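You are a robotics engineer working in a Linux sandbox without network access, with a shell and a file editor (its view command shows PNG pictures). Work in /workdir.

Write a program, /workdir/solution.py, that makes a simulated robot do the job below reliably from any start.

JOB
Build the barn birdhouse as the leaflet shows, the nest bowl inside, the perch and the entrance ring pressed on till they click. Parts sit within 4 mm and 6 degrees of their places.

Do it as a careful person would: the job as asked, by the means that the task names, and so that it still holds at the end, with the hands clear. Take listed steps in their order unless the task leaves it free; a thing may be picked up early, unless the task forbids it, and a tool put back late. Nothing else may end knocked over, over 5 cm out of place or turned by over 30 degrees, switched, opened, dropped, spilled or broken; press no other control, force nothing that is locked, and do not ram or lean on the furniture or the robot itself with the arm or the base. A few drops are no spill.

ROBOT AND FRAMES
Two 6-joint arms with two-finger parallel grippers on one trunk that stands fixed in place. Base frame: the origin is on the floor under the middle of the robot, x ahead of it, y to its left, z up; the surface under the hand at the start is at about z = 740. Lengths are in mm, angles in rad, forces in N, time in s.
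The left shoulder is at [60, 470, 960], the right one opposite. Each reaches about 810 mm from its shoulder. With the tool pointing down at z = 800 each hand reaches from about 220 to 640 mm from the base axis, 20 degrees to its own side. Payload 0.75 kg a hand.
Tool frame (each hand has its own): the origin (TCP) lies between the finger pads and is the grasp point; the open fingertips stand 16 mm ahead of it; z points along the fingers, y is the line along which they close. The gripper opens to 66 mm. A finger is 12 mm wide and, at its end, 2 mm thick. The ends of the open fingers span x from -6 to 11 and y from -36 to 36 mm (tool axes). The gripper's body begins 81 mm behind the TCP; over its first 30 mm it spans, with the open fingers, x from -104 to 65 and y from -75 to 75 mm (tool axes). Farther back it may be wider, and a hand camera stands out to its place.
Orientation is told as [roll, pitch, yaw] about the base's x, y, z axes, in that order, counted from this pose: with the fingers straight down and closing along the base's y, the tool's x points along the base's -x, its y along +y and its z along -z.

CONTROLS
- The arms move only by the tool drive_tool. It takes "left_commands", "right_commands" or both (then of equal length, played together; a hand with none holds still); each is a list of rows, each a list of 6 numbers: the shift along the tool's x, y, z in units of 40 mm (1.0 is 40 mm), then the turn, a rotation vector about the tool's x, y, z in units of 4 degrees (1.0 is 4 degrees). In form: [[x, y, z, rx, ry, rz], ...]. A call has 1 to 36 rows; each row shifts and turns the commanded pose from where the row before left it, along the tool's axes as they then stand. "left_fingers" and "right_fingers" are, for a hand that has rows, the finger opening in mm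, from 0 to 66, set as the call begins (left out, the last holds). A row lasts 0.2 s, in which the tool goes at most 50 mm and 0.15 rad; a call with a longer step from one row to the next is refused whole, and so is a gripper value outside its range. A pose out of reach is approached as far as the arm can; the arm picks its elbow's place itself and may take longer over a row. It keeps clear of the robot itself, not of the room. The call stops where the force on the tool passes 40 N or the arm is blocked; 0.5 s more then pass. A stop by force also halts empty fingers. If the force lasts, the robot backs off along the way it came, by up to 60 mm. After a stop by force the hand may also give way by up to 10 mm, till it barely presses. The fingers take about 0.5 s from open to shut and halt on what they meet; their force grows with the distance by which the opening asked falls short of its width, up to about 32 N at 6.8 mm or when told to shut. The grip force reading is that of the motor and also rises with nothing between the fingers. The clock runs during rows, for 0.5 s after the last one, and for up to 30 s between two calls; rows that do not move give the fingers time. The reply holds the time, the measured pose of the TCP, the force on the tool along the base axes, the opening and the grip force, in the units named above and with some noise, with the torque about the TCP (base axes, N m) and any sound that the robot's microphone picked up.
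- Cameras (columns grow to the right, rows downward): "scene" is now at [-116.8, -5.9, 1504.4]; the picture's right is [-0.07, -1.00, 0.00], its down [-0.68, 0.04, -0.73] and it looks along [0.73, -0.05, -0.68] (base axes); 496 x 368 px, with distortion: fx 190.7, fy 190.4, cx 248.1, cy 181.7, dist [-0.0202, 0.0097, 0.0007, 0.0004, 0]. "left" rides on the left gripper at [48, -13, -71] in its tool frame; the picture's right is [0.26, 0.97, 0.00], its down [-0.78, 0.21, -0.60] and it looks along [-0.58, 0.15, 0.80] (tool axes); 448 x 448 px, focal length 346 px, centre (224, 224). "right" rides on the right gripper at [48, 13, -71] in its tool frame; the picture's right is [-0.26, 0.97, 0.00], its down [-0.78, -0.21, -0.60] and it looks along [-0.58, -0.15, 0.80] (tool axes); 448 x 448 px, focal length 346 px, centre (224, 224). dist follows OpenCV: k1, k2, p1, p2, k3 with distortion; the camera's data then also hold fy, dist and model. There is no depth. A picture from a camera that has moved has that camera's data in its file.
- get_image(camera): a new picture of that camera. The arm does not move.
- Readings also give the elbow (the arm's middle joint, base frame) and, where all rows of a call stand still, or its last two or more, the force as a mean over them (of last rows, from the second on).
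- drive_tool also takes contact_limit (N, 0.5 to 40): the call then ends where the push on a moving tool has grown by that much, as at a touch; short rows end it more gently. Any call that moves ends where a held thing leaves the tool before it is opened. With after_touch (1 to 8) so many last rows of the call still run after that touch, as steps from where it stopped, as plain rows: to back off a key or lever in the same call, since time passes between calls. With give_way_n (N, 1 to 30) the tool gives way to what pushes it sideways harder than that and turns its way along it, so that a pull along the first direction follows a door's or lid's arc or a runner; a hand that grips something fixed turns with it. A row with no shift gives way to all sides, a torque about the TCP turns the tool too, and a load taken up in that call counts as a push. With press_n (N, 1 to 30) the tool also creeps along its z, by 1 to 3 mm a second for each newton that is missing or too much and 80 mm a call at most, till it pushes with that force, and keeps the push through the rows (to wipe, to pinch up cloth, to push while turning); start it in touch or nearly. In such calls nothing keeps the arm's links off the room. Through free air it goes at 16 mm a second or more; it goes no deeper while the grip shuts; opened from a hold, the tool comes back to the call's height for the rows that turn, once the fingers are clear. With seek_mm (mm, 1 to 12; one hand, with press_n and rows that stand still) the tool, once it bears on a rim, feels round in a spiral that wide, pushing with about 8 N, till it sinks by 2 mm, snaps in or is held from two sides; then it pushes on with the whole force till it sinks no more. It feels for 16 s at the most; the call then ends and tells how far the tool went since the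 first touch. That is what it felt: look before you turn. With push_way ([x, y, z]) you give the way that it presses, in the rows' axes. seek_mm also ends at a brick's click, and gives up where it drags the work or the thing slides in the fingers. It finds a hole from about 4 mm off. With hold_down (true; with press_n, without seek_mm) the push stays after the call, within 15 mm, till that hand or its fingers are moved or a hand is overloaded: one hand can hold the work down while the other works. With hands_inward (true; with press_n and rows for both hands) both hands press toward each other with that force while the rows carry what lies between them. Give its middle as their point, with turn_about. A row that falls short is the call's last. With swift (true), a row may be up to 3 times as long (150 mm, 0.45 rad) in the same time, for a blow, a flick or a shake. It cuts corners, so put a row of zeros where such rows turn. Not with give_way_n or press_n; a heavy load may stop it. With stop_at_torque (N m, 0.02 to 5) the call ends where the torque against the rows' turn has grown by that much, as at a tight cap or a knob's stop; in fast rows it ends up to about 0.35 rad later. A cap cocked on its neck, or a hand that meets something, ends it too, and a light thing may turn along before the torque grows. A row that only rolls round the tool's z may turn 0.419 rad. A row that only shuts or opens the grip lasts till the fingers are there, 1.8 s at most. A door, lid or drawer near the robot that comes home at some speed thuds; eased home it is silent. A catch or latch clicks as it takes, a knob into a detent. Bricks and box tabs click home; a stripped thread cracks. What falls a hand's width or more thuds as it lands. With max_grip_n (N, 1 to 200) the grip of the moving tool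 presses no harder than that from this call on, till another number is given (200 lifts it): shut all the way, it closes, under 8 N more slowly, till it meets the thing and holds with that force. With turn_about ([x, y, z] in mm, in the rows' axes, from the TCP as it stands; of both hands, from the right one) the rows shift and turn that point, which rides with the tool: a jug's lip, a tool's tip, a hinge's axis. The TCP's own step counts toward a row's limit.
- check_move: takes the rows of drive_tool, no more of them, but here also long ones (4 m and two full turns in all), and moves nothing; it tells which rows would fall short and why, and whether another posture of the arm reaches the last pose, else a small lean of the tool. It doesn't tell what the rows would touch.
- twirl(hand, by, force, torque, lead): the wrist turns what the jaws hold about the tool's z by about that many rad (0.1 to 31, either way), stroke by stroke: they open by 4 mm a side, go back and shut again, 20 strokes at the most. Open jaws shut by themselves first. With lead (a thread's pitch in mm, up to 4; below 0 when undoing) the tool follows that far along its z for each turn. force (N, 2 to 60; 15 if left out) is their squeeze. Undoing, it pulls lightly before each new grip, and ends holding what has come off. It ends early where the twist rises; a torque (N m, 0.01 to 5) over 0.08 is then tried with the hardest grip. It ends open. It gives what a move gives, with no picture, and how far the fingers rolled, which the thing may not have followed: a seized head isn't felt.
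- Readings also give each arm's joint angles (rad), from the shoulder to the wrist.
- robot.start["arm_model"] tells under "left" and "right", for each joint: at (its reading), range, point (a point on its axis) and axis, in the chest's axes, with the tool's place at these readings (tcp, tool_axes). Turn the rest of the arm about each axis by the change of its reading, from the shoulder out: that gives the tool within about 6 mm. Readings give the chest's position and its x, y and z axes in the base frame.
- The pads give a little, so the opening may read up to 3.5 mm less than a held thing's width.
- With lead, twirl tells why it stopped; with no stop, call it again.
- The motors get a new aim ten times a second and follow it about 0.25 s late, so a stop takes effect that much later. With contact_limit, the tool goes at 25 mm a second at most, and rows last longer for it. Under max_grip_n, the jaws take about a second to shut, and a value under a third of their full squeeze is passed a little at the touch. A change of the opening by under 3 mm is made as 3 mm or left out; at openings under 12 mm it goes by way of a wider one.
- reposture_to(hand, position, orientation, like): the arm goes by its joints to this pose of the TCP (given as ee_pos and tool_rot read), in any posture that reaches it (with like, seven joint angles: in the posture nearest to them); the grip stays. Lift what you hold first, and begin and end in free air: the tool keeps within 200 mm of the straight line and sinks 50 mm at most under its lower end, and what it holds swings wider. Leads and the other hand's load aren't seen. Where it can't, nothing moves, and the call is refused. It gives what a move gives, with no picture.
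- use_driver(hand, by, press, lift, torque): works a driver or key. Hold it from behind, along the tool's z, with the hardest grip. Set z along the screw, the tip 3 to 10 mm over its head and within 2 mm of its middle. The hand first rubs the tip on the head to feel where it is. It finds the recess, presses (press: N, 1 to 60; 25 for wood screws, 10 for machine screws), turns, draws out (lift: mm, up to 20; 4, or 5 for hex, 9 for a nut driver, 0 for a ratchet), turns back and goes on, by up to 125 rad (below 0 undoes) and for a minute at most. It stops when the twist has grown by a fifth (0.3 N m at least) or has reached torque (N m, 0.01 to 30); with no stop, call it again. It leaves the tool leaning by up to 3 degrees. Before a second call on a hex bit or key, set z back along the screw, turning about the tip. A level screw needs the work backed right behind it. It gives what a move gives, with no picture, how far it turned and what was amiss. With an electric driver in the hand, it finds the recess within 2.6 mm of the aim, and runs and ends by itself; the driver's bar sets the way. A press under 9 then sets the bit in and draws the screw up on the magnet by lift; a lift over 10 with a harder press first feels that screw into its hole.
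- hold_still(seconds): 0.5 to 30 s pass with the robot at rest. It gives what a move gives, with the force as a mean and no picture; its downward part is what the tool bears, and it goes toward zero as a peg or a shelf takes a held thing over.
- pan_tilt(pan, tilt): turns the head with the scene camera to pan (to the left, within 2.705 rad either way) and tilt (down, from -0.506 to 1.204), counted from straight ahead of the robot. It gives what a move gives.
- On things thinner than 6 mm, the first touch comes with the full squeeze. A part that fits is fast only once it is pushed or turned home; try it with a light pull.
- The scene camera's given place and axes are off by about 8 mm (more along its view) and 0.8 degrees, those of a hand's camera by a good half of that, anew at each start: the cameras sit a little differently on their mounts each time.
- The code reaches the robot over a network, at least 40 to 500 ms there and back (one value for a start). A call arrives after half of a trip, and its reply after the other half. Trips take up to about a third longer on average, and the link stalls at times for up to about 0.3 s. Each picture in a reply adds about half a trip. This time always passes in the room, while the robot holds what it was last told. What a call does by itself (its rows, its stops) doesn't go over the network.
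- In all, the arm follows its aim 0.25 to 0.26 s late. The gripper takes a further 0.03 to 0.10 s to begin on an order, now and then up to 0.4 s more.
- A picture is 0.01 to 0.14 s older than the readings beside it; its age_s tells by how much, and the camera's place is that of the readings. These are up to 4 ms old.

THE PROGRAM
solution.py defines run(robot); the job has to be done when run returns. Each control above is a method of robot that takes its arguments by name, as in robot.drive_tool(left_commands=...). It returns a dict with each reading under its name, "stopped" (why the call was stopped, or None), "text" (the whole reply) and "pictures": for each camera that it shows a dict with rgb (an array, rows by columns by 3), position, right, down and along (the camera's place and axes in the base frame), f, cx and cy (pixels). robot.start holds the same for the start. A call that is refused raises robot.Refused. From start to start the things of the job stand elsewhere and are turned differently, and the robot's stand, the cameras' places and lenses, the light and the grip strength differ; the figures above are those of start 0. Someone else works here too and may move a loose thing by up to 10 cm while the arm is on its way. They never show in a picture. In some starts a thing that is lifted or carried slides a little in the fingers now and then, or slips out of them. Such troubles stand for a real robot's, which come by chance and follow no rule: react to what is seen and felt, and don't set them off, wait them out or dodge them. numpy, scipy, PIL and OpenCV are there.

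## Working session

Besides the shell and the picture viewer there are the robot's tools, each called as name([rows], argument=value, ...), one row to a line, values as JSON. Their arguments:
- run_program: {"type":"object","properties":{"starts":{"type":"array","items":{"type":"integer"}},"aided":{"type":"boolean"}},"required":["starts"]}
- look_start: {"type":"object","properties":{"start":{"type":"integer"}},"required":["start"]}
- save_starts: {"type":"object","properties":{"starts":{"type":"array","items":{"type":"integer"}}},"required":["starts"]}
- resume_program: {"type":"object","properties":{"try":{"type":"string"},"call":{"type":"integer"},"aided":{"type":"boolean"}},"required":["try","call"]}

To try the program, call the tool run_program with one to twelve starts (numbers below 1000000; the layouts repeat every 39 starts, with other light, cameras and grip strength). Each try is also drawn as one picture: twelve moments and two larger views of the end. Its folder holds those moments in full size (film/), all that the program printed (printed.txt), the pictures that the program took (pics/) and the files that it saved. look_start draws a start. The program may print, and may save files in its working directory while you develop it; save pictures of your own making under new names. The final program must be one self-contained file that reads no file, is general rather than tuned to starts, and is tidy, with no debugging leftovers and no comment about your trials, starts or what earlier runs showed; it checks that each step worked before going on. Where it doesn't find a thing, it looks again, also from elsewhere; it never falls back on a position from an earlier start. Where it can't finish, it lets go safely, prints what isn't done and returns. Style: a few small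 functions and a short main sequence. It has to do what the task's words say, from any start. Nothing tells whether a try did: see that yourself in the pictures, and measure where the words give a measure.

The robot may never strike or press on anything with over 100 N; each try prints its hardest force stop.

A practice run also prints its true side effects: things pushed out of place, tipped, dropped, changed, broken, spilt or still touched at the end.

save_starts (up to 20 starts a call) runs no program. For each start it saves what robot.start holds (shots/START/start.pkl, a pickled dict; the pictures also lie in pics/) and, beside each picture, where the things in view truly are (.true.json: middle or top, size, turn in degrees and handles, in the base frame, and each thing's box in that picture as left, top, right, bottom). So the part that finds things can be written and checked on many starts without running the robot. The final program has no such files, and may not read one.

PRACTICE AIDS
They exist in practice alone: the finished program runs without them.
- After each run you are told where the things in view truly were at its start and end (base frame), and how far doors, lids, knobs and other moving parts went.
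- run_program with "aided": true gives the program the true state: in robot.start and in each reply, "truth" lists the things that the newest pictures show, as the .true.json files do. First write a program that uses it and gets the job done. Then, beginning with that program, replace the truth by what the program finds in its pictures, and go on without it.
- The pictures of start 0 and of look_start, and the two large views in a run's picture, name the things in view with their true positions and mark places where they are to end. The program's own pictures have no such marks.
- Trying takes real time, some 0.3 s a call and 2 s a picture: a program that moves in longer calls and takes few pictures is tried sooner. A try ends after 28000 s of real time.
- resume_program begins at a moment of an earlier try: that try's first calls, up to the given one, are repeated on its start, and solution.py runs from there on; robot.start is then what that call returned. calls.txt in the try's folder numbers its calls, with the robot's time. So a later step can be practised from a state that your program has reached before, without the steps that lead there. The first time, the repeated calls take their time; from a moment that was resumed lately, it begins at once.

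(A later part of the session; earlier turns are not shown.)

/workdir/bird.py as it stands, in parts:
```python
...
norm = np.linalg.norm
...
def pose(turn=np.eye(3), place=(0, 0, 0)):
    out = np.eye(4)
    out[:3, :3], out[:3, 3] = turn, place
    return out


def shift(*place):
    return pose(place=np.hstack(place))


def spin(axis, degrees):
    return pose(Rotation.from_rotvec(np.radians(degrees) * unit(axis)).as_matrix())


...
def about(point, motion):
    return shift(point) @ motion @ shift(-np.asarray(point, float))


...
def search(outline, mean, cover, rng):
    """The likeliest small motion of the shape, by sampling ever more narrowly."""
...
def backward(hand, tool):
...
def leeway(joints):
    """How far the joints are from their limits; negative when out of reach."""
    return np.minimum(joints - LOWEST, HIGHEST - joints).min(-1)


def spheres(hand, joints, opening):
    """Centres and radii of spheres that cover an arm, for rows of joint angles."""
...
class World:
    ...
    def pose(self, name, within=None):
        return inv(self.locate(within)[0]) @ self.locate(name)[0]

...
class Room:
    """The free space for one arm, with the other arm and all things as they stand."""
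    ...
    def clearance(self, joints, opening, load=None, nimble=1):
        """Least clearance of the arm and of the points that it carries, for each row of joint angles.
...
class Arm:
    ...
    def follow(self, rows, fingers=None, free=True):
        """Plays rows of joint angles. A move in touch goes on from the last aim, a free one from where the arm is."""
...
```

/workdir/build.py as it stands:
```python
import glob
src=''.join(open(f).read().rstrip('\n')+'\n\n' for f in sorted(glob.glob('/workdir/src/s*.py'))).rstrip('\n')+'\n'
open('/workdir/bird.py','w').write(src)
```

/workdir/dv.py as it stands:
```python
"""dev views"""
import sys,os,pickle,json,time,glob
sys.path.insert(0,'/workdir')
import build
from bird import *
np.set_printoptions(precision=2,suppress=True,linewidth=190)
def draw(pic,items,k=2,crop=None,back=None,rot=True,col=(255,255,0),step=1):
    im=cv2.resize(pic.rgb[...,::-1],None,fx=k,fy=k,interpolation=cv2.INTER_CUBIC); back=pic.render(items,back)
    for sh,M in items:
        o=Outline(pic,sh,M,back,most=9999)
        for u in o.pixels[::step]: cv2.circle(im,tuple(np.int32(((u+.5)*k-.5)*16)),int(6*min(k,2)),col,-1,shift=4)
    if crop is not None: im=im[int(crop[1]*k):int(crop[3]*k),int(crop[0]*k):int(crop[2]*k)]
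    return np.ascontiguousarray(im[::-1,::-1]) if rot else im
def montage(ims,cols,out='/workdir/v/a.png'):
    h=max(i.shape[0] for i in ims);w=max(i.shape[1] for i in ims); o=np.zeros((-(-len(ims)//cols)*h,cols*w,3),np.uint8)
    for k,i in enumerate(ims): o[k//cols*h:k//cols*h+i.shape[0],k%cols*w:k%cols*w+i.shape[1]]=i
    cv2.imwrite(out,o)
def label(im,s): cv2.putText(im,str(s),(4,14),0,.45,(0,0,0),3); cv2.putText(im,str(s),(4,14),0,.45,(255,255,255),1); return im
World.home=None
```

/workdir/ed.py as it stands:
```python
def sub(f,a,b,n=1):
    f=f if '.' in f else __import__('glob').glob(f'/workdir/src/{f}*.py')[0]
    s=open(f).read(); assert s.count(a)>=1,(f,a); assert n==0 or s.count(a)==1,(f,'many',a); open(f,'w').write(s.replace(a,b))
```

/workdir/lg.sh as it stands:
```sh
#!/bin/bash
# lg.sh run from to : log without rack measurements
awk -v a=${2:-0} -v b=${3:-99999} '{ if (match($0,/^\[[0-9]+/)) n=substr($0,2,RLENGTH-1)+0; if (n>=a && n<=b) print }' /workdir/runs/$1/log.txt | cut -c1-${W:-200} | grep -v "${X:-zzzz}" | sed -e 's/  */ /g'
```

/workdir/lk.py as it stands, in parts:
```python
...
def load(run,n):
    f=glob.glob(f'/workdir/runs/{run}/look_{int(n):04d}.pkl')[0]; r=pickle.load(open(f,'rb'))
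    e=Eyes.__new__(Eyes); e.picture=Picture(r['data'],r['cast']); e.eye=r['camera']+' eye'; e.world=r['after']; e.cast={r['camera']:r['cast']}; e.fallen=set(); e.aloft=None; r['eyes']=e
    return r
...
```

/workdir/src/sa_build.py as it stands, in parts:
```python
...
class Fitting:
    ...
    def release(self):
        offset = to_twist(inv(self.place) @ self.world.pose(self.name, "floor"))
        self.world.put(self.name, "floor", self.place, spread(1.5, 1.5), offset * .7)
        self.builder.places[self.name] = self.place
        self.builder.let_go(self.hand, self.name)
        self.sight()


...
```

```bash
cd /workdir && X='\] \+[lrs] \(floor\|far\|near\|flower\|front\)' ./lg.sh 051_start376 415 545 | cut -c1-140 | grep -v "score .* 0$"; grep "^44[45] " runs/051_start376/moves.txt
```

```text
[415 870s] settle 1 [ 1.3 -1.47 1.58 -0.61 -0.16 -0.1 ] -6.3
[416 872s] settle 1 [ 0.59 -0.19 0.37 -0.39 0.14 -0.07] -6.2
[417 873s] settle 1 [-0.34 1.75 -1.06 -0.17 0. 0.08] -6.7
[418 875s] settle 1 [-0.2 0.29 -0.14 -0.36 -0.18 -0.02] -6.7
[418 875s] hover [-0.2 0.29 1.66 -0.36 -0.18 -0.02] -1.8
[419 877s] slide [ 0.15 -0.54 -3.18 -0.95 -0.13 -0.13] 3.1
[421 877s] sight [ 0.52 0.26 -3.25 -0.93 -0.15 0.19] 3.1
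[422 881s] slide [ 0.34 -1.63 -9.99 -0.62 -0.07 0.18] 9.9
[424 881s] sight [ 0.16 -0.02 -9.28 -0.1 0.03 0.23] 9.3
[425 889s] slide [ -0.22 -0.59 -10.92 0.05 0.11 -0.01] 10.9
[427 889s] sight [ 0.07 0.3 -10.56 0.09 0.07 0.24] 10.5
[428 897s] slide [ -0.17 -0.69 -12.59 -0.25 0.05 0.06] 12.6
[430 897s] sight [ -0.51 -0.06 -12.03 -0.23 0.14 0.12] 11.9
[434 903s] sight [ -0.23 -0.08 -12.6 -0.15 0.09 -0.07] 12.5
[434 903s] splay False
[434 903s] off front gable 0.2 0.2
[434 903s] == checkpoint front gable
[438 918s] r perch: ok q0.76 f0.80 n91 s1.6 d0.2/0.9
[438 918s] orient perch -0.7954135563238499 0.6980653 [-0.42 -0.11 -0. ]
[438 918s] plan perch left -17.1 z [ 0.39 0.68 -0.62]
[438 918s] relay perch right 7.801885174320815 [ 497.8 -364.77 753.18]
[440 933s] r perch: ok q0.79 f0.85 n62 s1.0 d0.9/0.4
[442 936s] r perch: ok q0.68 f0.78 n78 s0.8 d0.3/0.1
[444 939s] settle 0 [-7.64 -0.92 15.56 -0.33 2.43 -1.03] -21.8
[445 940s] !! drive_tool stopped in row 2 (right hand): the force on the tool passed its limit at 40 N (the readings are from after the stop
[445 940s] TROUBLE the right arm was stopped
[445 940s] plan perch left -17.1 z [ 0.39 0.68 -0.62]
[445 940s] relay perch right 11.722274701972903 [ 497.89 -389.77 753.33]
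[447 949s] r perch: ok q0.69 f0.83 n71 s0.5 d0.3/0.1
[449 951s] r perch: ok q0.59 f0.71 n79 s0.3 d0.2/0.1
[451 954s] settle 1 [-0.4 0.88 1.27 0.3 0.17 0.48] -3.3
[452 956s] settle 1 [-0.28 0.45 1.04 0.01 0.28 0.03] -4.2
[453 958s] gripped perch 12.2 [-0.16 -0.74 -0.57 0.06 -0.28 -0.32]
[455 960s] r perch: ok q0.57 f0.46 n64 s0.7 d0.7/0.6
[455 960s] in hand perch 12.2 [ 0.28 0.64 0.71 -0.3 -0.21 -0.08]
[457 964s] r perch: ok q0.48 f0.40 n63 s1.1 d0.3/0.7
[459 968s] settle 1 [ 0.15 -0.78 0.13 -0.73 0.87 0.18] -9.4
[460 970s] set down [-0.11 -0.99 -1.87 -0.28 0.08 -0.15]
[463 974s] r perch: ok q0.69 f0.83 n64 s0.8 d0.7/0.6
[463 974s] plan perch right 5.9 z [ 0.87 0. -0.5 ]
[465 978s] r perch: ok q0.66 f0.79 n48 s0.9 d0.5/0.3
[467 980s] r perch: ok q0.71 f0.82 n47 s0.3 d0.1/0.1
[469 984s] settle 1 [ 0.01 -0.41 -0.91 0.01 -0. 0.2 ] 1.1
[470 986s] gripped perch 11.4 [ 0.17 -0.04 1.01 -0.04 0.11 -0.1 ]
[472 988s] r perch: ok q0.60 f0.73 n49 s0.8 d0.8/0.5
[472 988s] in hand perch 11.4 [-0.31 0.74 -1.18 0.13 0.42 -0.01]
[475 1001s] l perch: ok q0.79 f0.75 n46 s1.3 d1.3/0.8
[476 1001s] r perch: ok q0.65 f0.83 n48 s1.8 d0.3/1.0
[476 1001s] sight [-1.61 -2.15 28.97 -0.15 -0.54 0.92] -29.0
[478 1006s] settle 1 [ 0.87 -0.59 2.09 -0.28 -0.8 1.26] -11.6
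[478 1006s] hover [ 0.87 -0.59 8.09 -0.28 -0.8 1.26] -8.1
[478 1006s] hampered? 1.2 7.9 0.42
[479 1006s] l perch: ok q0.62 f0.59 n35 s0.9 d0.6/1.0
[480 1006s] r perch: ok q0.46 f0.80 n48 s1.6 d0.3/0.4
[480 1006s] sight [ 0.26 -0.18 7.49 -0.1 0.02 0.78] -7.5
[482 1010s] settle 1 [ 1.03 -1.27 2.46 -0.13 -0.68 0.88] -7.6
[483 1012s] settle 1 [ 1.02 -0.08 0.78 -0.14 -0.55 0.84] -6.5
[484 1014s] settle 1 [-1.37 -0.8 0.36 -0.15 -0.35 0.49] -6.0
[485 1016s] settle 1 [ 0.85 -0.21 0.04 -0.02 -0.43 1.03] -6.1
[486 1017s] settle 1 [ 1.63 1.74 -1.03 0.26 -0.46 0.97] -6.8
[487 1019s] settle 1 [-0.69 -0.93 1.11 -0.03 -0.49 0.43] -6.0
[488 1021s] settle 1 [ 0.4 -0.06 0.81 0.26 -0.46 0.67] -6.7
[488 1021s] hover [ 0.4 -0.06 2.61 0.26 -0.46 0.67] -2.6
[489 1023s] slide [ 0.26 0.25 -4.03 -0.12 -0.66 1.55] 4.0
[490 1023s] l perch: ok q0.42 f0.59 n32 s1.3 d0.2/2.6
[491 1023s] r perch: ok q0.59 f0.82 n47 s1.8 d0.4/0.9
[491 1023s] sight [-0.19 -0.85 -0.9 1.27 -0.95 1.57] 0.8
[493 1027s] l perch: ok q0.64 f0.61 n30 s0.1 d0.1/0.2
[494 1027s] r perch: ok q0.58 f0.80 n48 s1.1 d0.2/0.4
[494 1027s] sight [-0.36 -1.2 3.61 -5.6 -0.39 0.05] -3.9
[496 1032s] settle 1 [ 0.72 1.56 -1.48 -0.01 0.44 0.07] 2.1
[497 1034s] settle 1 [ 0.36 0.73 -0.94 0.28 0.09 -0.18] 2.2
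[498 1035s] settle 1 [ 0.46 1.09 -0.66 0.39 0.23 -0.24] 2.2
[499 1037s] settle 1 [-1.25 -1.75 2.37 -0.42 0.26 -0.46] 1.5
[500 1039s] settle 1 [ 1.68 0.94 -0.55 0.12 0.19 0.11] 2.3
[501 1041s] settle 1 [-2.27 -1.11 1.2 -0.31 0.32 -0.75] 2.2
[502 1042s] settle 1 [ 0.53 0.74 -1.72 0.11 0.02 0.02] 2.2
[502 1042s] hover [0.53 0.74 0.08 0.11 0.02 0.02] -0.1
[503 1044s] slide [ 0.73 0.91 -3.34 0.03 -0.28 0.71] 3.3
[504 1044s] l perch: ok q0.46 f0.61 n26 s0.5 d0.5/0.7
[505 1044s] r perch: ok q0.58 f0.82 n49 s1.1 d0.2/0.6
[505 1044s] sight [ 0.05 0.01 -2.75 0.23 -0.36 1.01] 2.7
[506 1048s] slide [-0.81 -0.08 -8.25 -0.33 0.27 0.24] 8.2
[507 1048s] l perch: ok q0.33 f0.52 n30 s0.7 d0.6/0.6
[508 1048s] r perch: ok q0.52 f0.79 n48 s1.2 d0.2/0.4
[508 1048s] sight [-0.3 -0.52 -7.33 2.07 0.25 -0.41] 7.2
[511 1054s] l perch: NO q0.03 f0.07 n46 s0.3 d0.5/0.1
[512 1054s] r perch: ok q0.34 f0.47 n48 s3.3 d4.9/0.9
[512 1054s] sight [ 0.56 -1.39 -3.98 0.74 -0.63 0.23] 3.9
[512 1054s] splay False
[512 1054s] off perch 4.7 1.0
[512 1054s] plan perch right 10.9 z [ 0.79 0. -0.62]
[515 1065s] r perch: NO q0.37 f0.49 n47 s3.1 d6.2/0.7 x1
[515 1065s] TROUBLE the perch is not where it was
[517 1070s] r perch: NO q0.08 f0.02 n60 s1.4 d2.1/0.1
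[519 1077s] r perch: NO q0.14 f0.24 n70 s1.8 d3.0/2.3 x1
[521 1082s] r perch: ok q0.32 f0.44 n34 s2.8 d4.2/0.6
[521 1082s] off perch 4.1 0.6
[521 1082s] pinching (np.float64(3.0), 0)
[525 1093s] settle 1 [ 1.71 1.44 2.53 0.01 -0.05 -0.1 ] 2.5
[526 1094s] settle 1 [ 0.81 0.3 0.4 -0.1 0.07 -0.1 ] 3.1
[528 1098s] clinch right [ 0.09 -0. -1. ] 31.9 0.9 [-0.45 -0.43 1.2 0.09 0.04 -0.04]
[530 1102s] TROUBLE the perch is not where it was
[532 1110s] r perch: NO q0.13 f0.02 n63 s2.4 d6.1/2.2
[534 1114s] r perch: NO q0.09 f0.14 n70 s1.5 d1.0/2.5
[536 1121s] r perch: NO q0.22 f0.34 n25 s0.6 d1.9/0.6 x1
[538 1124s] r bowl: ok q0.45 f0.45 n148 s0.7 d0.2/0.0
[538 1124s] r ring: ok q0.93 f0.84 n134 s0.7 d0.1/0.0
[538 1124s] r first panel: ok q0.77 f0.86 n229 s2.7 d0.4/0.1
[538 1124s] r second panel: ok q0.87 f0.83 n139 s0.6 d0.1/0.0
[538 1124s] r vane: ok q0.54 f0.62 n163 s1.1 d0.2/0.0
[538 1124s] spot score perch 0.39
[540 1130s] r ring: ok q0.66 f0.86 n223 s1.1 d0.2/0.1
[540 1130s] r first panel: ok q0.77 f0.84 n202 s2.9 d0.5/0.1
[540 1130s] r second panel: ok q0.56 f0.73 n102 s0.7 d0.1/0.1
[540 1130s] r vane: ok q0.56 f0.57 n160 s0.8 d0.1/0.0
[540 1130s] spot score perch 0.51
[540 1130s] r spot perch: [393. -76. 779.] yaw 84 (2.1s)
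[542 1140s] r perch: ok q0.58 f0.81 n47 s2.7 d0.8/0.4
[544 1149s] r perch: ok q0.56 f0.86 n82 s2.8 d0.3/0.7
[544 1149s] orient perch 0.8996638395425326 0.0044517517 [0. 0.26 0. ]
444 938.6 drive_tool right 2 [ 582.4 -383.4  778.7] F [24.  4. 16.] w 28.9 q [0.157, 1.125, 0.838, 0.02, 1.297, -0.089]
445 939.9 drive_tool right 2 [ 581.9 -383.6  779. ] F [-2. -1.  1.] w 28.9 q [0.157, 1.121, 0.846, 0.021, 1.291, -0.076]
```

```bash
cd /workdir && awk '$1>=503 && $1<=511' runs/051_start376/moves.txt | cut -c1-130; X='\] \+[lrs] \(floor\|far\|near\|flower\|front\)\|settle' ./lg.sh 051_start385 355 380 | cut -c1-140 | grep -v "score .* 0$";  awk '$1>=362 && $1<=376' runs/051_start385/moves.txt | cut -c1-130; python lk.py 051_start376 '442' '507@perch' '511@perch' '512@perch' '515@perch' '521@perch' c=3
```

```text
503 1044.5 drive_tool right 7 [401.2 -92.2 828.9] F [-3. -5.  0.] w 11.4 q [0.682, 0.718, 1.547, 0.745, 0.614, 1.711]
506 1048.5 drive_tool right 9 [400.6 -86.4 829.2] F [-6. -7.  2.] w 11.4 q [0.689, 0.733, 1.514, 0.722, 0.645, 1.738]
509 1051.8 drive_tool right 4 [400.6 -89.  826.4] F [4. 3. 0.] w 28.5 q [0.689, 0.734, 1.522, 0.715, 0.636, 1.737]
510 1054.1 drive_tool right 8 [ 395.6 -114.4  859.3] F [ 7.  6. -4.] w 28.5 q [0.654, 0.618, 1.585, 0.654, 0.697, 1.774]
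[355 803s] slide [ 1.43 -2.33 -6.25 -0.59 0.02 -0.04] 6.2
[357 803s] sight [ 0.38 -0.62 -6.59 0.42 0.66 -0.07] 6.2
[358 811s] slide [ 0.94 1.11 -10.77 0.57 0.45 -0.1 ] 10.5
[360 811s] sight [ 0.17 -0.17 -11.03 0.19 0.78 -0.23] 10.6
[361 820s] slide [ -0.39 0.11 -10.83 0.39 0.79 -0.15] 10.4
[363 820s] sight [ 0.23 -0.07 -10.39 0.28 0.37 0.01] 10.2
[364 828s] slide [ 0.33 -0.63 -12.06 0.3 0.22 -0.19] 11.9
[366 828s] sight [ 0.28 -0.29 -11.43 0.41 0.29 -0.14] 11.3
[370 834s] sight [ 0.25 -0.01 -12.66 -0.12 0.07 -0.04] 12.6
[370 834s] splay False
[370 834s] off front gable 0.4 0.1
[370 834s] == checkpoint front gable
[373 848s] r perch: ok q0.58 f0.74 n89 s2.1 d0.4/0.4
[373 848s] orient perch -0.7908311745387979 1.0492036 [-0.68 -0.4 0. ]
[373 848s] plan perch right -4.2 z [ 0.61 0.61 -0.5 ]
[373 848s] relay perch right 11.92157607324142 [ 418.09 -494.26 753.85]
[375 864s] r perch: NO q0.06 f0.13 n60 s1.1 d1.4/0.1
[375 864s] TROUBLE the perch is not where it was
[377 869s] r ring: ok q0.45 f0.70 n257 s1.3 d0.2/0.2
[377 869s] r beam: ok q0.78 f0.71 n187 s2.5 d1.1/0.4
[377 869s] r first panel: ok q0.74 f0.73 n311 s3.7 d0.5/0.1
[377 869s] r second panel: ok q0.51 f0.75 n50 s2.9 d0.4/0.2
[377 869s] r vane: ok q0.38 f0.35 n130 s3.0 d0.4/0.1
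[377 869s] spot score perch 0.84
[377 869s] r spot perch: [ 362. -448. 753.] yaw -130 (0.8s)
[379 876s] r perch: ok q0.74 f0.75 n79 s3.7 d0.8/0.2
[379 876s] orient perch -0.7755358274380468 0.79799986 [-0.49 -0.21 0. ]
[379 876s] plan perch right -2.7 z [ 0.22 0.84 -0.5 ]
[379 876s] relay perch right 11.962234991875242 [ 338.32 -444.12 753.51]
364 828.0 drive_tool left 29 [320.9 -40.2 887.3] F [-2. 12.  0.] w 7.3 q [-1.371, 0.961, 1.039, 0.995, 1.176, 1.427]
367 831.2 drive_tool left 4 [321.7 -40.5 888.6] F [ 1. -7.  1.] w 38.3 q [-1.371, 0.959, 1.041, 1.004, 1.174, 1.425]
368 833.7 drive_tool left 8 [287.8 -38.3 912.9] F [  2. -12.  -4.] w 38.3 q [-1.438, 0.902, 1.067, 0.991, 1.252, 1.427]
371 843.5 drive_tool left 36 [ 246.3  424.1 1061.4] F [ 6. -2.  3.] w 38.3 q [-0.233, -0.485, 1.965, -0.008, 1.482, 0.107]
372 847.5 drive_tool right 15 [ 403.3 -487.8  804.8] F [ 1. -0.  2.] w 66.0 q [-0.262, 0.42, 2.178, 1.025, 0.434, -2.049]
374 864.5 drive_tool right 16 [ 451.2 -470.3  808.9] F [-7. -1.  1.] w 29.0 q [0.042, 0.704, 1.55, -0.095, 1.091, -0.52]
376 868.9 drive_tool right 14 [ 468.3 -512.1  960.7] F [-0.  0. -4.] w 66.0 q [0.003, 0.525, 1.29, -0.219, 1.516, -1.885]
```

View /workdir/v/a.png

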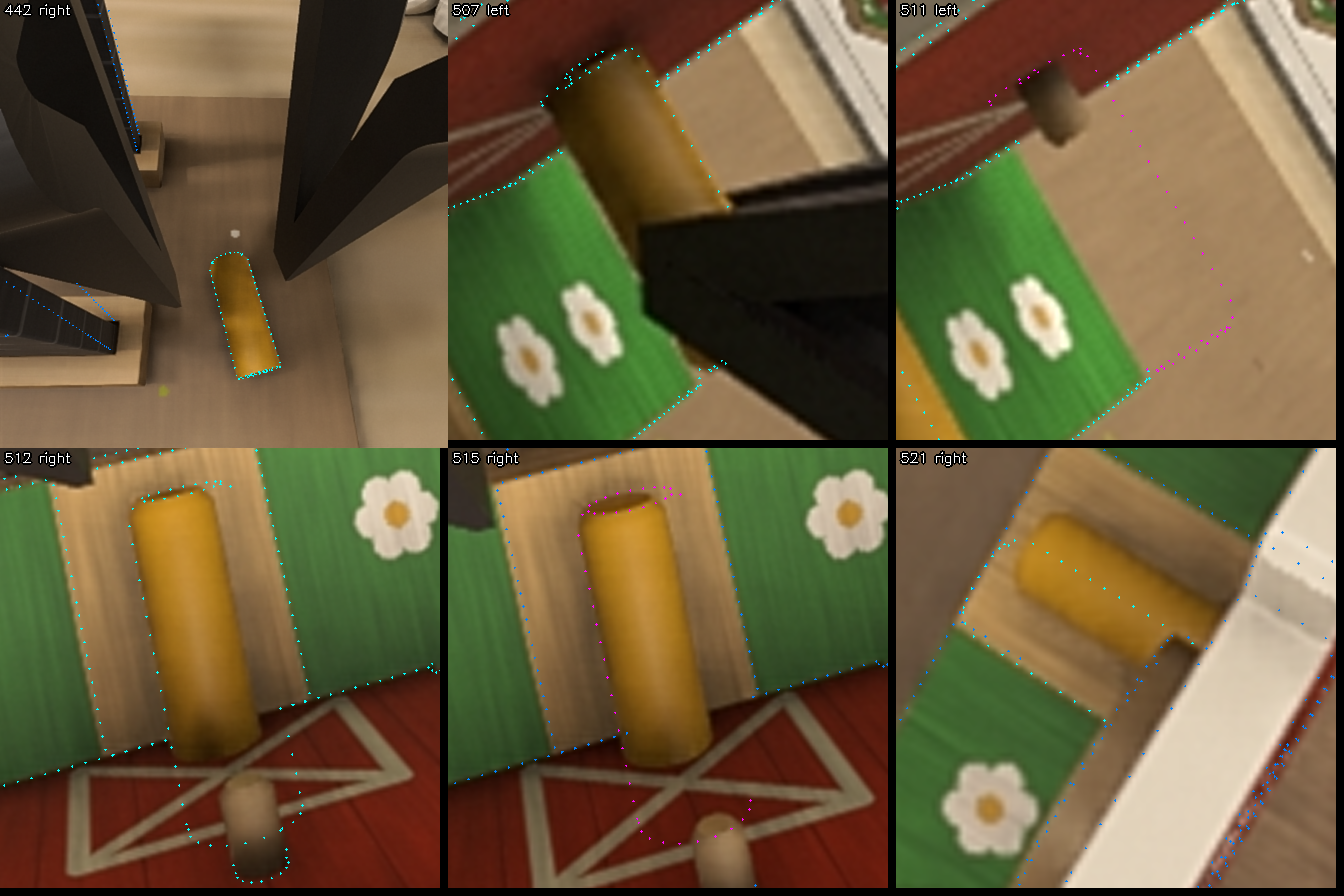

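```bash
cd /workdir && cat > t48.py <<'E'
import glob,re,sys,numpy as np
name=sys.argv[1].replace('_',' '); R=[]
for p in sys.argv[2:]:
  for d in sorted(glob.glob(f'runs/{p}*')):
    L=open(d+'/log.txt').read().splitlines(); M={}
    for l in open(d+'/moves.txt'):
        m=re.match(r'(\d+) \S+ drive_tool (\w+) \d+ \[([^]]*)\].* w (\S+)',l)
        if m: M[int(m[1])]=(m[2],np.array(m[3].split(),float),float(m[4]))
    for i,l in enumerate(L):
        if f'off {name}' in l and 'splay' in L[i-1]:
            s=[x for x in L[max(0,i-60):i] if '] sight' in x][-2:]
            n=int(s[0][1:].split()[0]); before=max(k for k in M if k<n); after=min(k for k in M if k>n)
            R.append((d[5:].replace('_start',':'),float(s[0].split()[-1]),float(s[1].split()[-1]),*(M[after][1]-M[before][1]).round(1),*map(float,l.split()[-2:])))
R.sort(key=lambda r:r[2]-r[1])
for r in R[:14]: print(*r)
A=np.array([r[1:] for r in R],float); print(len(A),A.mean(0).round(2),A.std(0).round(2),np.corrcoef(A[:,1]-A[:,0],A[:,3])[0,1])
E
python t48.py perch 036 037 039 041 044 046 049 051
```

```text
051:376 7.2 3.9 0.0 -2.6 -2.8 4.7 1.0
039:244 7.5 5.9 0.5 -0.7 -0.6 3.2 3.5
039:235 7.5 6.2 1.1 -1.4 -0.5 2.8 4.1
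044:273 7.4 6.2 2.6 -1.7 -0.6 2.6 3.5
044:316 7.5 6.3 1.5 -1.7 -1.4 2.7 4.9
046:270 7.0 5.8 2.7 -2.8 -0.8 2.6 4.7
046:362 7.1 5.9 0.0 -1.0 -0.3 2.8 4.0
051:375 7.7 6.6 -0.1 -0.7 -0.4 2.3 3.4
044:275 7.5 6.4 0.2 -0.3 -0.4 2.4 5.1
037:216 7.7 6.7 0.8 -1.0 -0.6 2.2 3.6
037:227 7.5 6.5 0.5 -1.4 -1.2 2.6 4.8
041:287 7.5 6.5 0.5 -0.4 -0.3 2.3 4.1
044:269 7.6 6.6 -0.9 1.6 1.8 2.2 4.4
051:376 7.7 6.7 -0.6 1.6 0.8 2.3 3.9
90 [ 7.05  6.53  0.39 -0.82 -0.34  2.28  3.77] [0.44 0.37 1.01 0.92 0.75 0.39 0.97] 0.11328028141100346
```

```bash
cd /workdir && python - <<'E'
from ed import sub
sub('sa','''        self.builder.places[self.name] = self.place
        self.builder.let_go''','''        self.builder.places[self.name] = self.place
        if self.name == "perch":
            self.arm.follow([self.arm.aim] * 2, self.part.opening, free=False)
        self.builder.let_go''')
sub('sa','''    def release(self):
''','''    def release(self):
        """Lets go of the part; of the loosely seated perch, before the arm eases off."""
''')
E
python build.py; X='\] \+[lrs] \|settle' ./lg.sh 051_start376 240 320 | cut -c1-110;  X='\] \+[lrs] \|settle\|slide' ./lg.sh 051_start382 295 470 | cut -c1-110
```

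```text
[240 526s] sight [1.06 0.26 5.46 0.21 0.09 0.46] -5.5
[240 526s] hook [np.float64(13.6)]
[243 534s] hover [ 0.08 -1.75 3.59 -11.22 -0.13 -0.08] -4.3
[244 538s] slide [ 2.54 -0.97 0.41 -0.64 -0.38 -0.17] -0.6
[246 538s] sight [ 2.71 -0.12 1.33 -0.6 -0.38 -0.07] -1.6
[247 544s] slide [ 0.63 -1.16 0.39 -0.4 -0.16 -0.24] -0.5
[249 544s] sight [ 0.97 0.28 0.66 0.11 -0.4 -0.04] -0.9
[252 547s] sight [ 0.26 0.48 5.57 -0.18 -0.3 -0.07] -5.7
[260 561s] hover [-1.23 0.07 1.23 -0.87 0.11 -0. ] -1.3
[261 563s] slide [-0.74 -0.04 -3.38 -1.49 0.1 -0.15] 3.2
[263 563s] sight [-1.02 1.13 -3.97 -1.13 0.28 -0.3 ] 3.8
[264 567s] slide [ -0.18 -0.44 -12.31 -0.19 0.09 0.05] 12.3
[266 567s] sight [ -0.51 0.62 -11.02 -0. 0.13 0.21] 11.0
[267 575s] slide [ -0.16 -0.76 -12.2 0.06 -0.04 -0.29] 12.2
[269 575s] sight [ -2.73 0.09 -11.04 0.01 0.54 0.32] 10.8
[270 583s] slide [ -2.4 -1.89 -10.96 -0.34 0.54 0.15] 0
[272 583s] sight [ -3.36 -0.3 -10.72 0.17 0.57 0.16] 0
[273 587s] TROUBLE the flower gable sticks
[277 590s] sight [ 2.14 12.8 23.7 -0.39 -0.41 -0.07] 0
[279 596s] hover [-1.31 2.68 4.58 -0.48 -0.01 -0.14] -4.6
[279 596s] hampered? 2.0 4.5 0.63
[281 596s] sight [-1.5 4.03 4.87 -0.2 -0.1 -0.4 ] 0
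[281 596s] hook [np.float64(13.0)]
[285 605s] hover [ -0.23 -1.83 3.33 -11.04 0.03 -0.09] -4.0
[286 609s] slide [ 0.19 -0.6 -3.53 -0.13 -0.27 -0.32] 3.4
[288 609s] sight [ 0.09 0.75 -4.16 0.23 -0.07 -0.29] 4.1
[289 613s] slide [ 0.8 -1.09 -12. -0.13 0.07 -0.21] 12.0
[291 613s] sight [ -1.32 0.29 -11.02 0.1 0.86 0.27] 10.6
[292 621s] slide [ -2. -0.67 -11.93 0.02 0.79 -0.11] 11.5
[294 621s] sight [ -3.08 0.29 -10.51 0.1 0.75 0.37] 0
[295 625s] TROUBLE the flower gable sticks
[314 683s] sight [-0.05 14.88 31.6 0.1 -0.79 -0.44] 0
[317 690s] hover [ 0.51 2.18 5.72 -0.54 -0.15 -0.26] -5.8
[317 690s] hampered? 6.5 10.3 0.66
[319 690s] sight [ 0.86 3.4 6.04 -0.38 -0.13 0.33] 0
[319 690s] hook [np.float64(18.0)]
[295 728s] board [488.41 -18.6 746.71 -0.38 0.02 1.31]
[295 728s] plan front gable left 7.7 z [ 0.64 -0. -0.77]
[305 752s] gripped front gable 7.1 [-1.07 0.34 2.13 0.01 0. -0.04]
[307 754s] in hand front gable 7.1 [ 0.18 0.24 -0.03 0.87 -0.66 0.48]
[312 777s] sight [ 12.39 -17.7 29.22 -0.93 -5.12 -0.21] 0
[315 786s] hover [ 1.38 -1.67 8.16 0.66 -0.11 -0.12] -8.3
[315 786s] hampered? 1.4 5.7 0.4
[317 786s] sight [ 1.07 -2.33 8.45 0.5 -0.06 -0.1 ] -8.5
[317 786s] hook [np.float64(-16.3)]
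[321 795s] hover [ 0.1 -0.37 2.28 -0.28 -0.06 0.13] -2.3
[324 798s] sight [ 0.15 0.05 -1.01 -0.34 -0.13 -0.26] 0.9
[327 802s] sight [-1.51 0.98 2.7 -0.49 0.26 -0.14] -2.9
[334 817s] hover [ 0.36 0.39 0.68 -0.5 0.05 -0.2 ] -0.7
[337 819s] sight [ 0.64 0.08 0.14 -0.66 -0.02 0.03] -0.2
[340 823s] sight [-0.18 0.6 6.53 -0. -0.04 0.22] -6.5
[340 823s] hook [np.float64(-18.8)]
[345 835s] hover [ 0.19 1.09 0.46 -0.12 0.02 -0.24] -0.5
[348 837s] sight [ 0.31 0.18 -1.16 -0.61 -0.03 0.28] 1.1
[351 841s] sight [-2.1 0.2 5.43 -0.03 0.55 -0.02] -5.7
[355 850s] hover [-0.24 -0.89 1.93 -0.07 0.03 -0.13] -1.9
[358 853s] sight [ 0.45 -0.41 0.56 -0.22 -0.02 0.22] -0.6
[361 860s] sight [ 0.31 -1.75 0.66 0.08 0.1 0.28] -0.7
[364 864s] sight [-1.58 1.12 0.63 0.37 0.52 -0.02] -0.9
[364 864s] hook [np.float64(-18.2)]
[371 880s] hover [ 0.27 -0.42 2.17 -0.05 0. -0.04] -2.2
[374 882s] sight [ 0.94 -0.36 -0.21 -0.21 -0.07 -0.1 ] 0.2
[377 889s] sight [ 0.03 -1.3 0.81 -0.41 -0.12 0.38] -0.9
[380 893s] sight [-2.01 0.79 4.02 0.14 0.35 0.31] -4.2
[388 910s] hover [-0.48 0.13 3. -0.39 -0.13 0.13] -3.1
[391 913s] sight [-0.44 -0.88 0.37 -0.74 0.04 0.02] -0.4
[394 920s] sight [-1.01 -1.04 0.36 -0.18 0.16 0.15] -0.4
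[397 924s] sight [-2. 1.24 5.52 0.32 0.46 0.01] -5.8
[397 924s] hook [np.float64(-18.5)]
[405 941s] hover [ 0.41 1.18 0.65 -0.5 -0.21 0.01] -0.8
[408 944s] sight [ 0.82 0.31 0.5 -0.97 -0.13 0.29] -0.6
[411 951s] sight [-0.07 0.75 0.44 0.12 0.06 0.27] -0.5
[414 958s] sight [ 0.33 -3. 0.74 -0.49 -0.08 0.4 ] 0
[417 962s] sight [-0.31 0.69 4.71 0.26 0.31 0.28] -4.9
[420 969s] hover [ 0.41 -1.16 2.5 -0.11 -0.06 0.02] -2.5
[423 972s] sight [ 1.4 -2.44 0.54 -0.76 -0.14 0.16] -0.6
[426 979s] sight [ 0.94 -0.69 0.03 -0.56 0.44 0.16] -0.3
[429 986s] sight [-1.07 0.07 0.55 -0.35 0.32 0.28] -0.7
[431 992s] TROUBLE the front gable does not go in
[435 996s] sight [ 1.04 -15.77 28.69 -0.38 -0.06 -0.12] 0
[437 1003s] hover [ 0.36 -0.78 6.16 0.24 0.27 0.08] -6.3
[437 1003s] hampered? 1.8 5.7 0.39
[439 1003s] sight [-0.24 -0.29 6.16 0.42 0.34 0.11] -6.4
[439 1003s] hook [np.float64(-16.2)]
[447 1020s] hover [-0.65 -1.58 3.56 -0.54 -0.01 0.01] -3.6
[450 1022s] sight [-0.34 -1.84 0.53 -0.88 0.19 -0.21] -0.7
[453 1026s] sight [-2.22 1.23 5.89 -0.23 0.68 -0.03] -6.2
[460 1042s] hover [-0.15 0.32 0.57 -0.3 -0.27 -0.16] -0.7
[463 1044s] sight [-0.47 0.53 -4.76 -0.73 -0.05 -0.16] 4.7
[466 1049s] sight [ 0.15 0.15 -12.48 -0.16 0.18 0.06] 12.4
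[470 1055s] sight [ 0.16 0.08 -12.54 -0.31 0.15 -0.07] 12.4
[470 1055s] splay False
[470 1055s] off front gable 0.6 0.4
[470 1055s] == checkpoint front gable
```

```bash
cd /workdir && cat > t49.py <<'E'
import glob,re,sys,collections,numpy as np
S=collections.defaultdict(list)
for p in sys.argv[1:]:
  for d in sorted(glob.glob(f'runs/{p}*')):
    L=open(d+'/log.txt').read().splitlines(); name=None; n=0; hk=None; tr=0
    for l in L:
        m=re.search(r'\] plan ([a-z ]+) (left|right) ',l)
        if m and m[1]!=name: name,n,hk,tr=m[1],0,None,0
        if m: hand=m[2]
        if '] hover' in l: n+=1
        if '] hampered' in l: n-=1
        m=re.search(r'\] hook \[(.*)\]',l)
        if m and hk is None: hk=max(map(float,re.findall(r'\((-?[\d.]+)\)',m[1])))
        if '== checkpoint' in l and name and l.endswith(name): S[name,hand if 'gable' in name else '',hk is not None and hk>0].append(n)
for k,v in S.items(): print(k,len(v),np.bincount(v)[1:])
E
python t49.py 036 037 039 041 044 046 049 051; cat > t50.py <<'E'
from lk import *
np.set_printoptions(precision=2,suppress=True,linewidth=200)
for run,n in (('051_start382',317),('049_start369',326)):
    w=load(run,n)['after']; hand=w.parent['front gable']; H=w.pose(hand,'front gable'); room=Room(w,hand,SHAPES)
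    for tilt in (0,4,6,8,10):
        T=w.pose('floor')@shift(0,-54,0)@about(-Y*4,spin(np.cross(Z,-Y),tilt))@shift(0,0,14)@H; q=backward(hand,T)
        c,rad=spheres(hand,q[None],20); b=(cdist(c[0],room.rival[0])-room.rival[1])-rad[:,None]
        print(run,tilt,q,leeway(q),room.clearance(q,20),np.unravel_index(b.argmin(),b.shape),b.min())
E
python t50.py
```

```text
('floor', '', False) 92 []
('bowl', '', False) 91 [90  0  0  0  1]
('far wall', '', False) 90 [89  1]
('near wall', '', False) 90 [88  2]
('flower gable', 'left', True) 88 [33 25  4 20  2  2  0  1  0  0  0  0  1]
('front gable', 'left', False) 78 [27 20 15 14  1  0  0  0  0  1]
('perch', '', False) 89 [30 25 20 12  2]
('ring', '', True) 87 [83  1  3]
('beam', '', True) 85 [79  1  2  1  2]
('first panel', '', False) 83 [32 16  8 14 10  1  0  1  0  0  0  1]
('second panel', '', False) 81 [46 16  6  6  2  3  1  1]
('cupola', '', False) 80 [59 13  5  3]
('hat', '', False) 80 [58 14  3  5]
('vane', '', False) 78 [62 11  5]
('front gable', 'left', True) 10 [5 2 1 2]
('front gable', 'right', True) 1 [0 0 0 1]
('flower gable', 'left', False) 1 [1]
051_start382 0 [-1.24  0.96  0.87  0.64  1.18  1.67] 0.402023311628115 [25.45] (np.int64(95), np.int64(63)) 25.44715295493257
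051_start382 4 [-1.25  1.04  0.71  0.64  1.3   1.74] 0.2414757449717163 [13.22] (np.int64(95), np.int64(63)) 13.21565172823098
051_start382 6 [-1.26  1.09  0.62  0.63  1.37  1.78] 0.14735412257520608 [7.41] (np.int64(95), np.int64(89)) 7.411733506369693
051_start382 8 [-1.26  1.15  0.51  0.64  1.44  1.83] 0.03748691421623296 [0.27] (np.int64(95), np.int64(89)) 0.27001685362107963
051_start382 10 [-1.27  1.23  0.37  0.64  1.52  1.89] -0.10184976212264352 [-6.83] (np.int64(95), np.int64(89)) -6.828337570433874
049_start369 0 [-1.37  0.94  1.04  0.95  1.17  1.36] 0.43145997277950987 [25.42] (np.int64(89), np.int64(79)) 28.65554383086372
049_start369 4 [-1.38  1.    0.92  0.93  1.25  1.46] 0.36829777525079277 [17.84] (np.int64(95), np.int64(79)) 17.839870957535716
049_start369 6 [-1.38  1.04  0.85  0.92  1.29  1.51] 0.33336794077156173 [11.84] (np.int64(95), np.int64(79)) 11.841147553333741
049_start369 8 [-1.38  1.07  0.78  0.91  1.34  1.56] 0.295708130787653 [5.84] (np.int64(95), np.int64(83)) 5.835445147147404
049_start369 10 [-1.39  1.12  0.71  0.9   1.38  1.62] 0.23699873845552888 [-0.1] (np.int64(95), np.int64(83)) -0.09612061773046321
```

```bash
cd /workdir && python - <<'E'
from ed import sub
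sub('sa','''        return 0 if norm(corners.mean(0)[:2]) > 3 else -corners[:, 2].max()
''','''        depth = -corners[:, 2].max()
        return 0 if norm(corners.mean(0)[:2]) > max(3, depth * .6) else depth
''')
E
python build.py; cat > t51.py <<'E'
import glob,re,sys,collections,numpy as np
S=collections.defaultdict(list)
for p in sys.argv[1:]:
  for d in sorted(glob.glob(f'runs/{p}*')):
    t=open(d+'/log.txt').read()
    if '] review' not in t: continue
    for m in re.finditer(r'off ([a-z ]+) ([\d.]+) ([\d.]+)',t.split('] review')[-1]): S[m[1]].append((float(m[2]),float(m[3]),d[5:].replace('_start',':')))
for k,v in S.items():
    print(f'{k:13}',len(v),'mm',np.mean([a[0] for a in v]).round(1),[(a[0],a[2]) for a in sorted(v)[-3:]],'deg',np.mean([a[1] for a in v]).round(1),[a[1:] for a in sorted(v,key=lambda a:a[1])[-4:]])
E
python t51.py 036 037 039 041 044 046 049 051
```

```text
bowl          78 mm 1.1 [(1.3, '036:198'), (1.4, '036:195'), (1.4, '046:360')] deg 0.1 [(0.3, '041:266'), (0.5, '036:211'), (0.5, '039:237'), (0.6, '036:198')]
far wall      78 mm 0.0 [(0.0, '051:383'), (0.0, '051:384'), (0.0, '051:385')] deg 0.0 [(0.0, '051:382'), (0.0, '051:383'), (0.0, '051:384'), (0.0, '051:385')]
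near wall     78 mm 0.5 [(0.9, '046:358'), (0.9, '051:375'), (1.4, '049:365')] deg 0.4 [(0.7, '051:375'), (0.7, '051:377'), (0.8, '046:359'), (0.8, '051:381')]
flower gable  78 mm 0.6 [(1.1, '039:235'), (1.1, '051:377'), (1.2, '044:275')] deg 0.6 [(1.2, '051:377'), (1.3, '041:262'), (1.3, '051:379'), (1.4, '049:368')]
front gable   78 mm 0.4 [(0.9, '041:287'), (1.2, '049:365'), (1.7, '041:294')] deg 0.3 [(0.7, '049:365'), (0.7, '051:382'), (0.8, '041:287'), (2.7, '041:294')]
beam          78 mm 0.9 [(1.6, '044:271'), (1.7, '051:382'), (1.8, '051:383')] deg 1.4 [(2.2, '041:287'), (2.2, '046:358'), (2.5, '036:198'), (3.4, '051:383')]
first panel   78 mm 0.9 [(1.2, '036:213'), (1.2, '049:365'), (1.2, '041:265')] deg 0.5 [(0.9, '037:225'), (0.9, '046:358'), (0.9, '046:362'), (1.0, '051:379')]
second panel  78 mm 1.3 [(1.7, '051:380'), (1.7, '036:200'), (1.7, '046:139')] deg 0.4 [(0.6, '039:235'), (0.6, '044:267'), (0.6, '044:274'), (0.6, '044:275')]
cupola        78 mm 1.4 [(2.3, '049:368'), (2.4, '036:207'), (2.4, '046:358')] deg 0.7 [(1.2, '037:223'), (1.5, '039:255'), (1.6, '051:380'), (2.0, '051:377')]
hat           78 mm 0.9 [(1.8, '041:248'), (1.8, '046:359'), (1.9, '036:207')] deg 0.8 [(1.3, '049:368'), (1.8, '037:223'), (2.5, '051:377'), (2.8, '051:379')]
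vane          78 mm 1.7 [(2.7, '037:209'), (2.7, '046:359'), (2.9, '036:201')] deg 1.5 [(2.1, '044:274'), (2.2, '036:213'), (3.3, '051:377'), (3.6, '051:379')]
```

```bash
cd /workdir && cat devrun.py dropper.py; ls runs/049_start367 | grep ck_
```

```text
"""dev wrapper: logging, overlays, checkpoints"""
import sys,os,pickle,time,copy,traceback
sys.path.insert(0,'/workdir')
import bird, cv2; cv2.setNumThreads(1)
from bird import *
del run
np.set_printoptions(precision=2,suppress=True,linewidth=190)
class Proxy:
    def __init__(s,robot,n=0): s._r=robot; s.n=n; s.start=robot.start; s.Refused=robot.Refused; s.t=0; s.last=None
    def __getattr__(s,k):
        f=getattr(s._r,k)
        def call(**kw):
            s.n+=1; r=f(**kw); s.t=r.get('time',s.t); s.last=r
            if r.get('stopped') or r.get('heard') or 'out of reach' in r.get('text',''): log('  !!',k,r.get('stopped'),r.get('heard'),r['text'][:260].replace('\n',' | '))
            if k!='get_image':
                h='left' if 'left_commands' in kw or kw.get('hand')=='left' else 'right'
                print(s.n,f'{s.t:.1f}',k,h,len(kw.get(h+'_commands',[])),np.round(r[h+'_ee_pos'],1),'F',np.round(r[h+'_ft_force'],0),'w',r[h+'_gripper_width'],'q',np.round(backward(h,read_pose(r,h)),3).tolist(),file=CALLF,flush=True)
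            return r
        return call
P=[None]; SH=[0]
def log(*a):
    print(f'[{P[0].n} {P[0].t:.0f}s]',*a,file=LOGF,flush=True)
bird.log=log
def snap(world):
    w=copy.copy(world); w.state=world.state.copy(); w.cover=world.cover.astype(np.float64).copy()
    for k in ('parent','base','read','opening'): setattr(w,k,dict(getattr(world,k)))
    w.blocked=list(getattr(world,"blocked",[]))
    return w
_take=Eyes.take
def take(s,camera):
    _take(s,camera); SH[0]=P[0].n
    s.rec=dict(n=P[0].n,data=P[0].last['pictures'][camera],camera=camera,cast=s.cast[camera].copy(),before=snap(s.world),fits=[],truth=P[0].last.get('truth'),mount=s.mount)
    dump(s)
def dump(s):
    s.rec['after']=snap(s.world); pickle.dump(s.rec,open(f'look_{s.rec["n"]:04d}.pkl','wb'))
Eyes.take=take
_measure=Eyes.measure
def measure(s,name,*a,**k):
    s.last=None; p0=s.world.pose(name,s.eye) if name in s.world.parent else None
    ok=_measure(s,name,*a,**k); f=s.last
    if f is not None:
        g=gap(p0,f.frame)
        log(f'    {s.eye[0]} {name}: {"ok" if ok else "NO"} q{f.quality:.2f} f{f.fill:.2f} n{f.count} s{f.surprise:.1f} d{g[0]:.1f}/{g[1]:.1f}'+(f' x{-s.scale}' if s.scale else ''))
        s.rec['fits'].append((name,f.frame,ok,f.quality)); dump(s)
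    return ok
Eyes.measure=measure
_spot=Eyes.spot
def spot(s,name,*a,**k):
    t=time.time(); ok=_spot(s,name,*a,**k)
    if ok:
        F=s.world.pose(name); log(f'    {s.eye[0]} spot {name}: {F[:3,3].round(0)} yaw {np.degrees(np.arctan2(F[1,0],F[0,0])):.0f} ({time.time()-t:.1f}s)')
        s.rec['fits'].append((name,s.world.pose(name,s.eye),ok,0)); dump(s)
    return ok
Eyes.spot=spot
def checkpoint(b,tag=''):
    r=b.robot; b.robot=b.eyes.robot=None
    for a in b.arms.values(): a.robot=None
    pickle.dump(b,open(f'ck_{r.n:04d}.pkl','wb')); attach(b,r); log('== checkpoint',tag)
def attach(b,r):
    b.robot=b.eyes.robot=r
    for a in b.arms.values(): a.robot=r
def begin(robot,n=0):
    global LOGF,CALLF
    CALLF=open('moves.txt','w'); LOGF=open('log.txt','w'); P[0]=Proxy(robot,n); return P[0]
def resume(robot,folder,n):
    r=begin(robot,n); b=pickle.load(open(f'/workdir/runs/{folder}/ck_{n:04d}.pkl','rb')); attach(b,r)
    for a in b.arms.values():
        if not hasattr(a,'sag'): a.sag=a.lags.mean(0); a.drag=DRAG; a.unladen=a.sag
    if not hasattr(b.world,"blocked"): b.world.blocked=[]
    if not hasattr(b.world,"home"): b.world.home=b.home
    if not hasattr(b,'places'): b.places={'floor':EYE,**{n:b.world.base[n] for n in b.world.known() if b.world.parent[n]=='floor'}}
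    return b

def whole(robot,folder=None,n=0,upto=None,before=None):
    if folder: b=resume(robot,folder,n)
    else: b=Builder(begin(robot))
    try:
        if before: before(b)
        if not folder: b.survey(); checkpoint(b,'survey')
        for name in PARTS:
            if name in b.places and (name not in PINCHES or name in b.snapped): continue
            b.mount(name); checkpoint(b,name)
            if name==upto: print('UPTO',name); return
        b.return_board()
        print('ALL DONE',b.review())
    except Exception as e: log(traceback.format_exc()); print('FAILED',repr(e))
    try: b.retire()
    except Exception as e: log(traceback.format_exc()); print('RETIRE FAILED',repr(e))

def dropping(robot,sets):
    """dev: lets parts fall somewhere on their first carry, once each"""
    rng=np.random.default_rng(int(abs(robot.start['pictures']['left']['rgb'].astype(int).sum()))); todo=set(sets[rng.integers(len(sets))])
    follow=Arm.follow
    def follow2(s,rows,fingers=None,free=True):
        if s.load in todo and free and len(rows)>8:
            name=s.load; todo.discard(name); k=int(rng.uniform(.15,.95)**2*len(rows))+1
            follow(s,rows[:k]); s.grip(PARTS[name].width+5); s.grip(0)
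            log('DROPPED',name,k,len(rows),s.tool()[:3,3]); raise Lost(name)
        return follow(s,rows,fingers,free)
    Arm.follow=follow2; print('drops',todo)

def revived(folder,n,name,lost=True):
    """dev: 'before' hook that brings a checkpointed builder to the moment n at which name was dropped"""
    import glob
    def before(b):
        b.move=mounting(b.world,name,b.site()); b.source=b.world.pose(name,'board')
        f=[f for f in sorted(glob.glob(f'/workdir/runs/{folder}/look_*.pkl')) if int(f[-8:-4])<=n][-1]
        b.world.__dict__.update(pickle.load(open(f,'rb'))['after'].__dict__); b.robot.n=n
        for h,a in b.arms.items():
            s=b.robot.start
            a.note(b.robot.reposture_to(hand=h,position=list(s[h+'_ee_pos']),orientation=list(s[h+'_tool_rot']))); a.command=read_pose(s,h); a.aim=a.joints()
            if b.world.parent.get(name)==h: a.load,a.unladen=name,a.sag
        if lost:
            with contextlib.suppress(Trouble): b.refind(name)
    return before
import sys; sys.path.insert(0,'/workdir')
from devrun import *
def run(robot):
    dropping(robot,[['floor','far wall','first panel'],['near wall','front gable','second panel'],['first panel','second panel','beam'],['floor','flower gable','front gable'],['bowl','flower gable','cupola','hat'],['far wall','perch','ring','vane']])
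    whole(robot)
ck_0038.pkl
ck_0060.pkl
ck_0091.pkl
ck_0171.pkl
ck_0204.pkl
ck_0252.pkl
ck_0299.pkl
ck_0366.pkl
```

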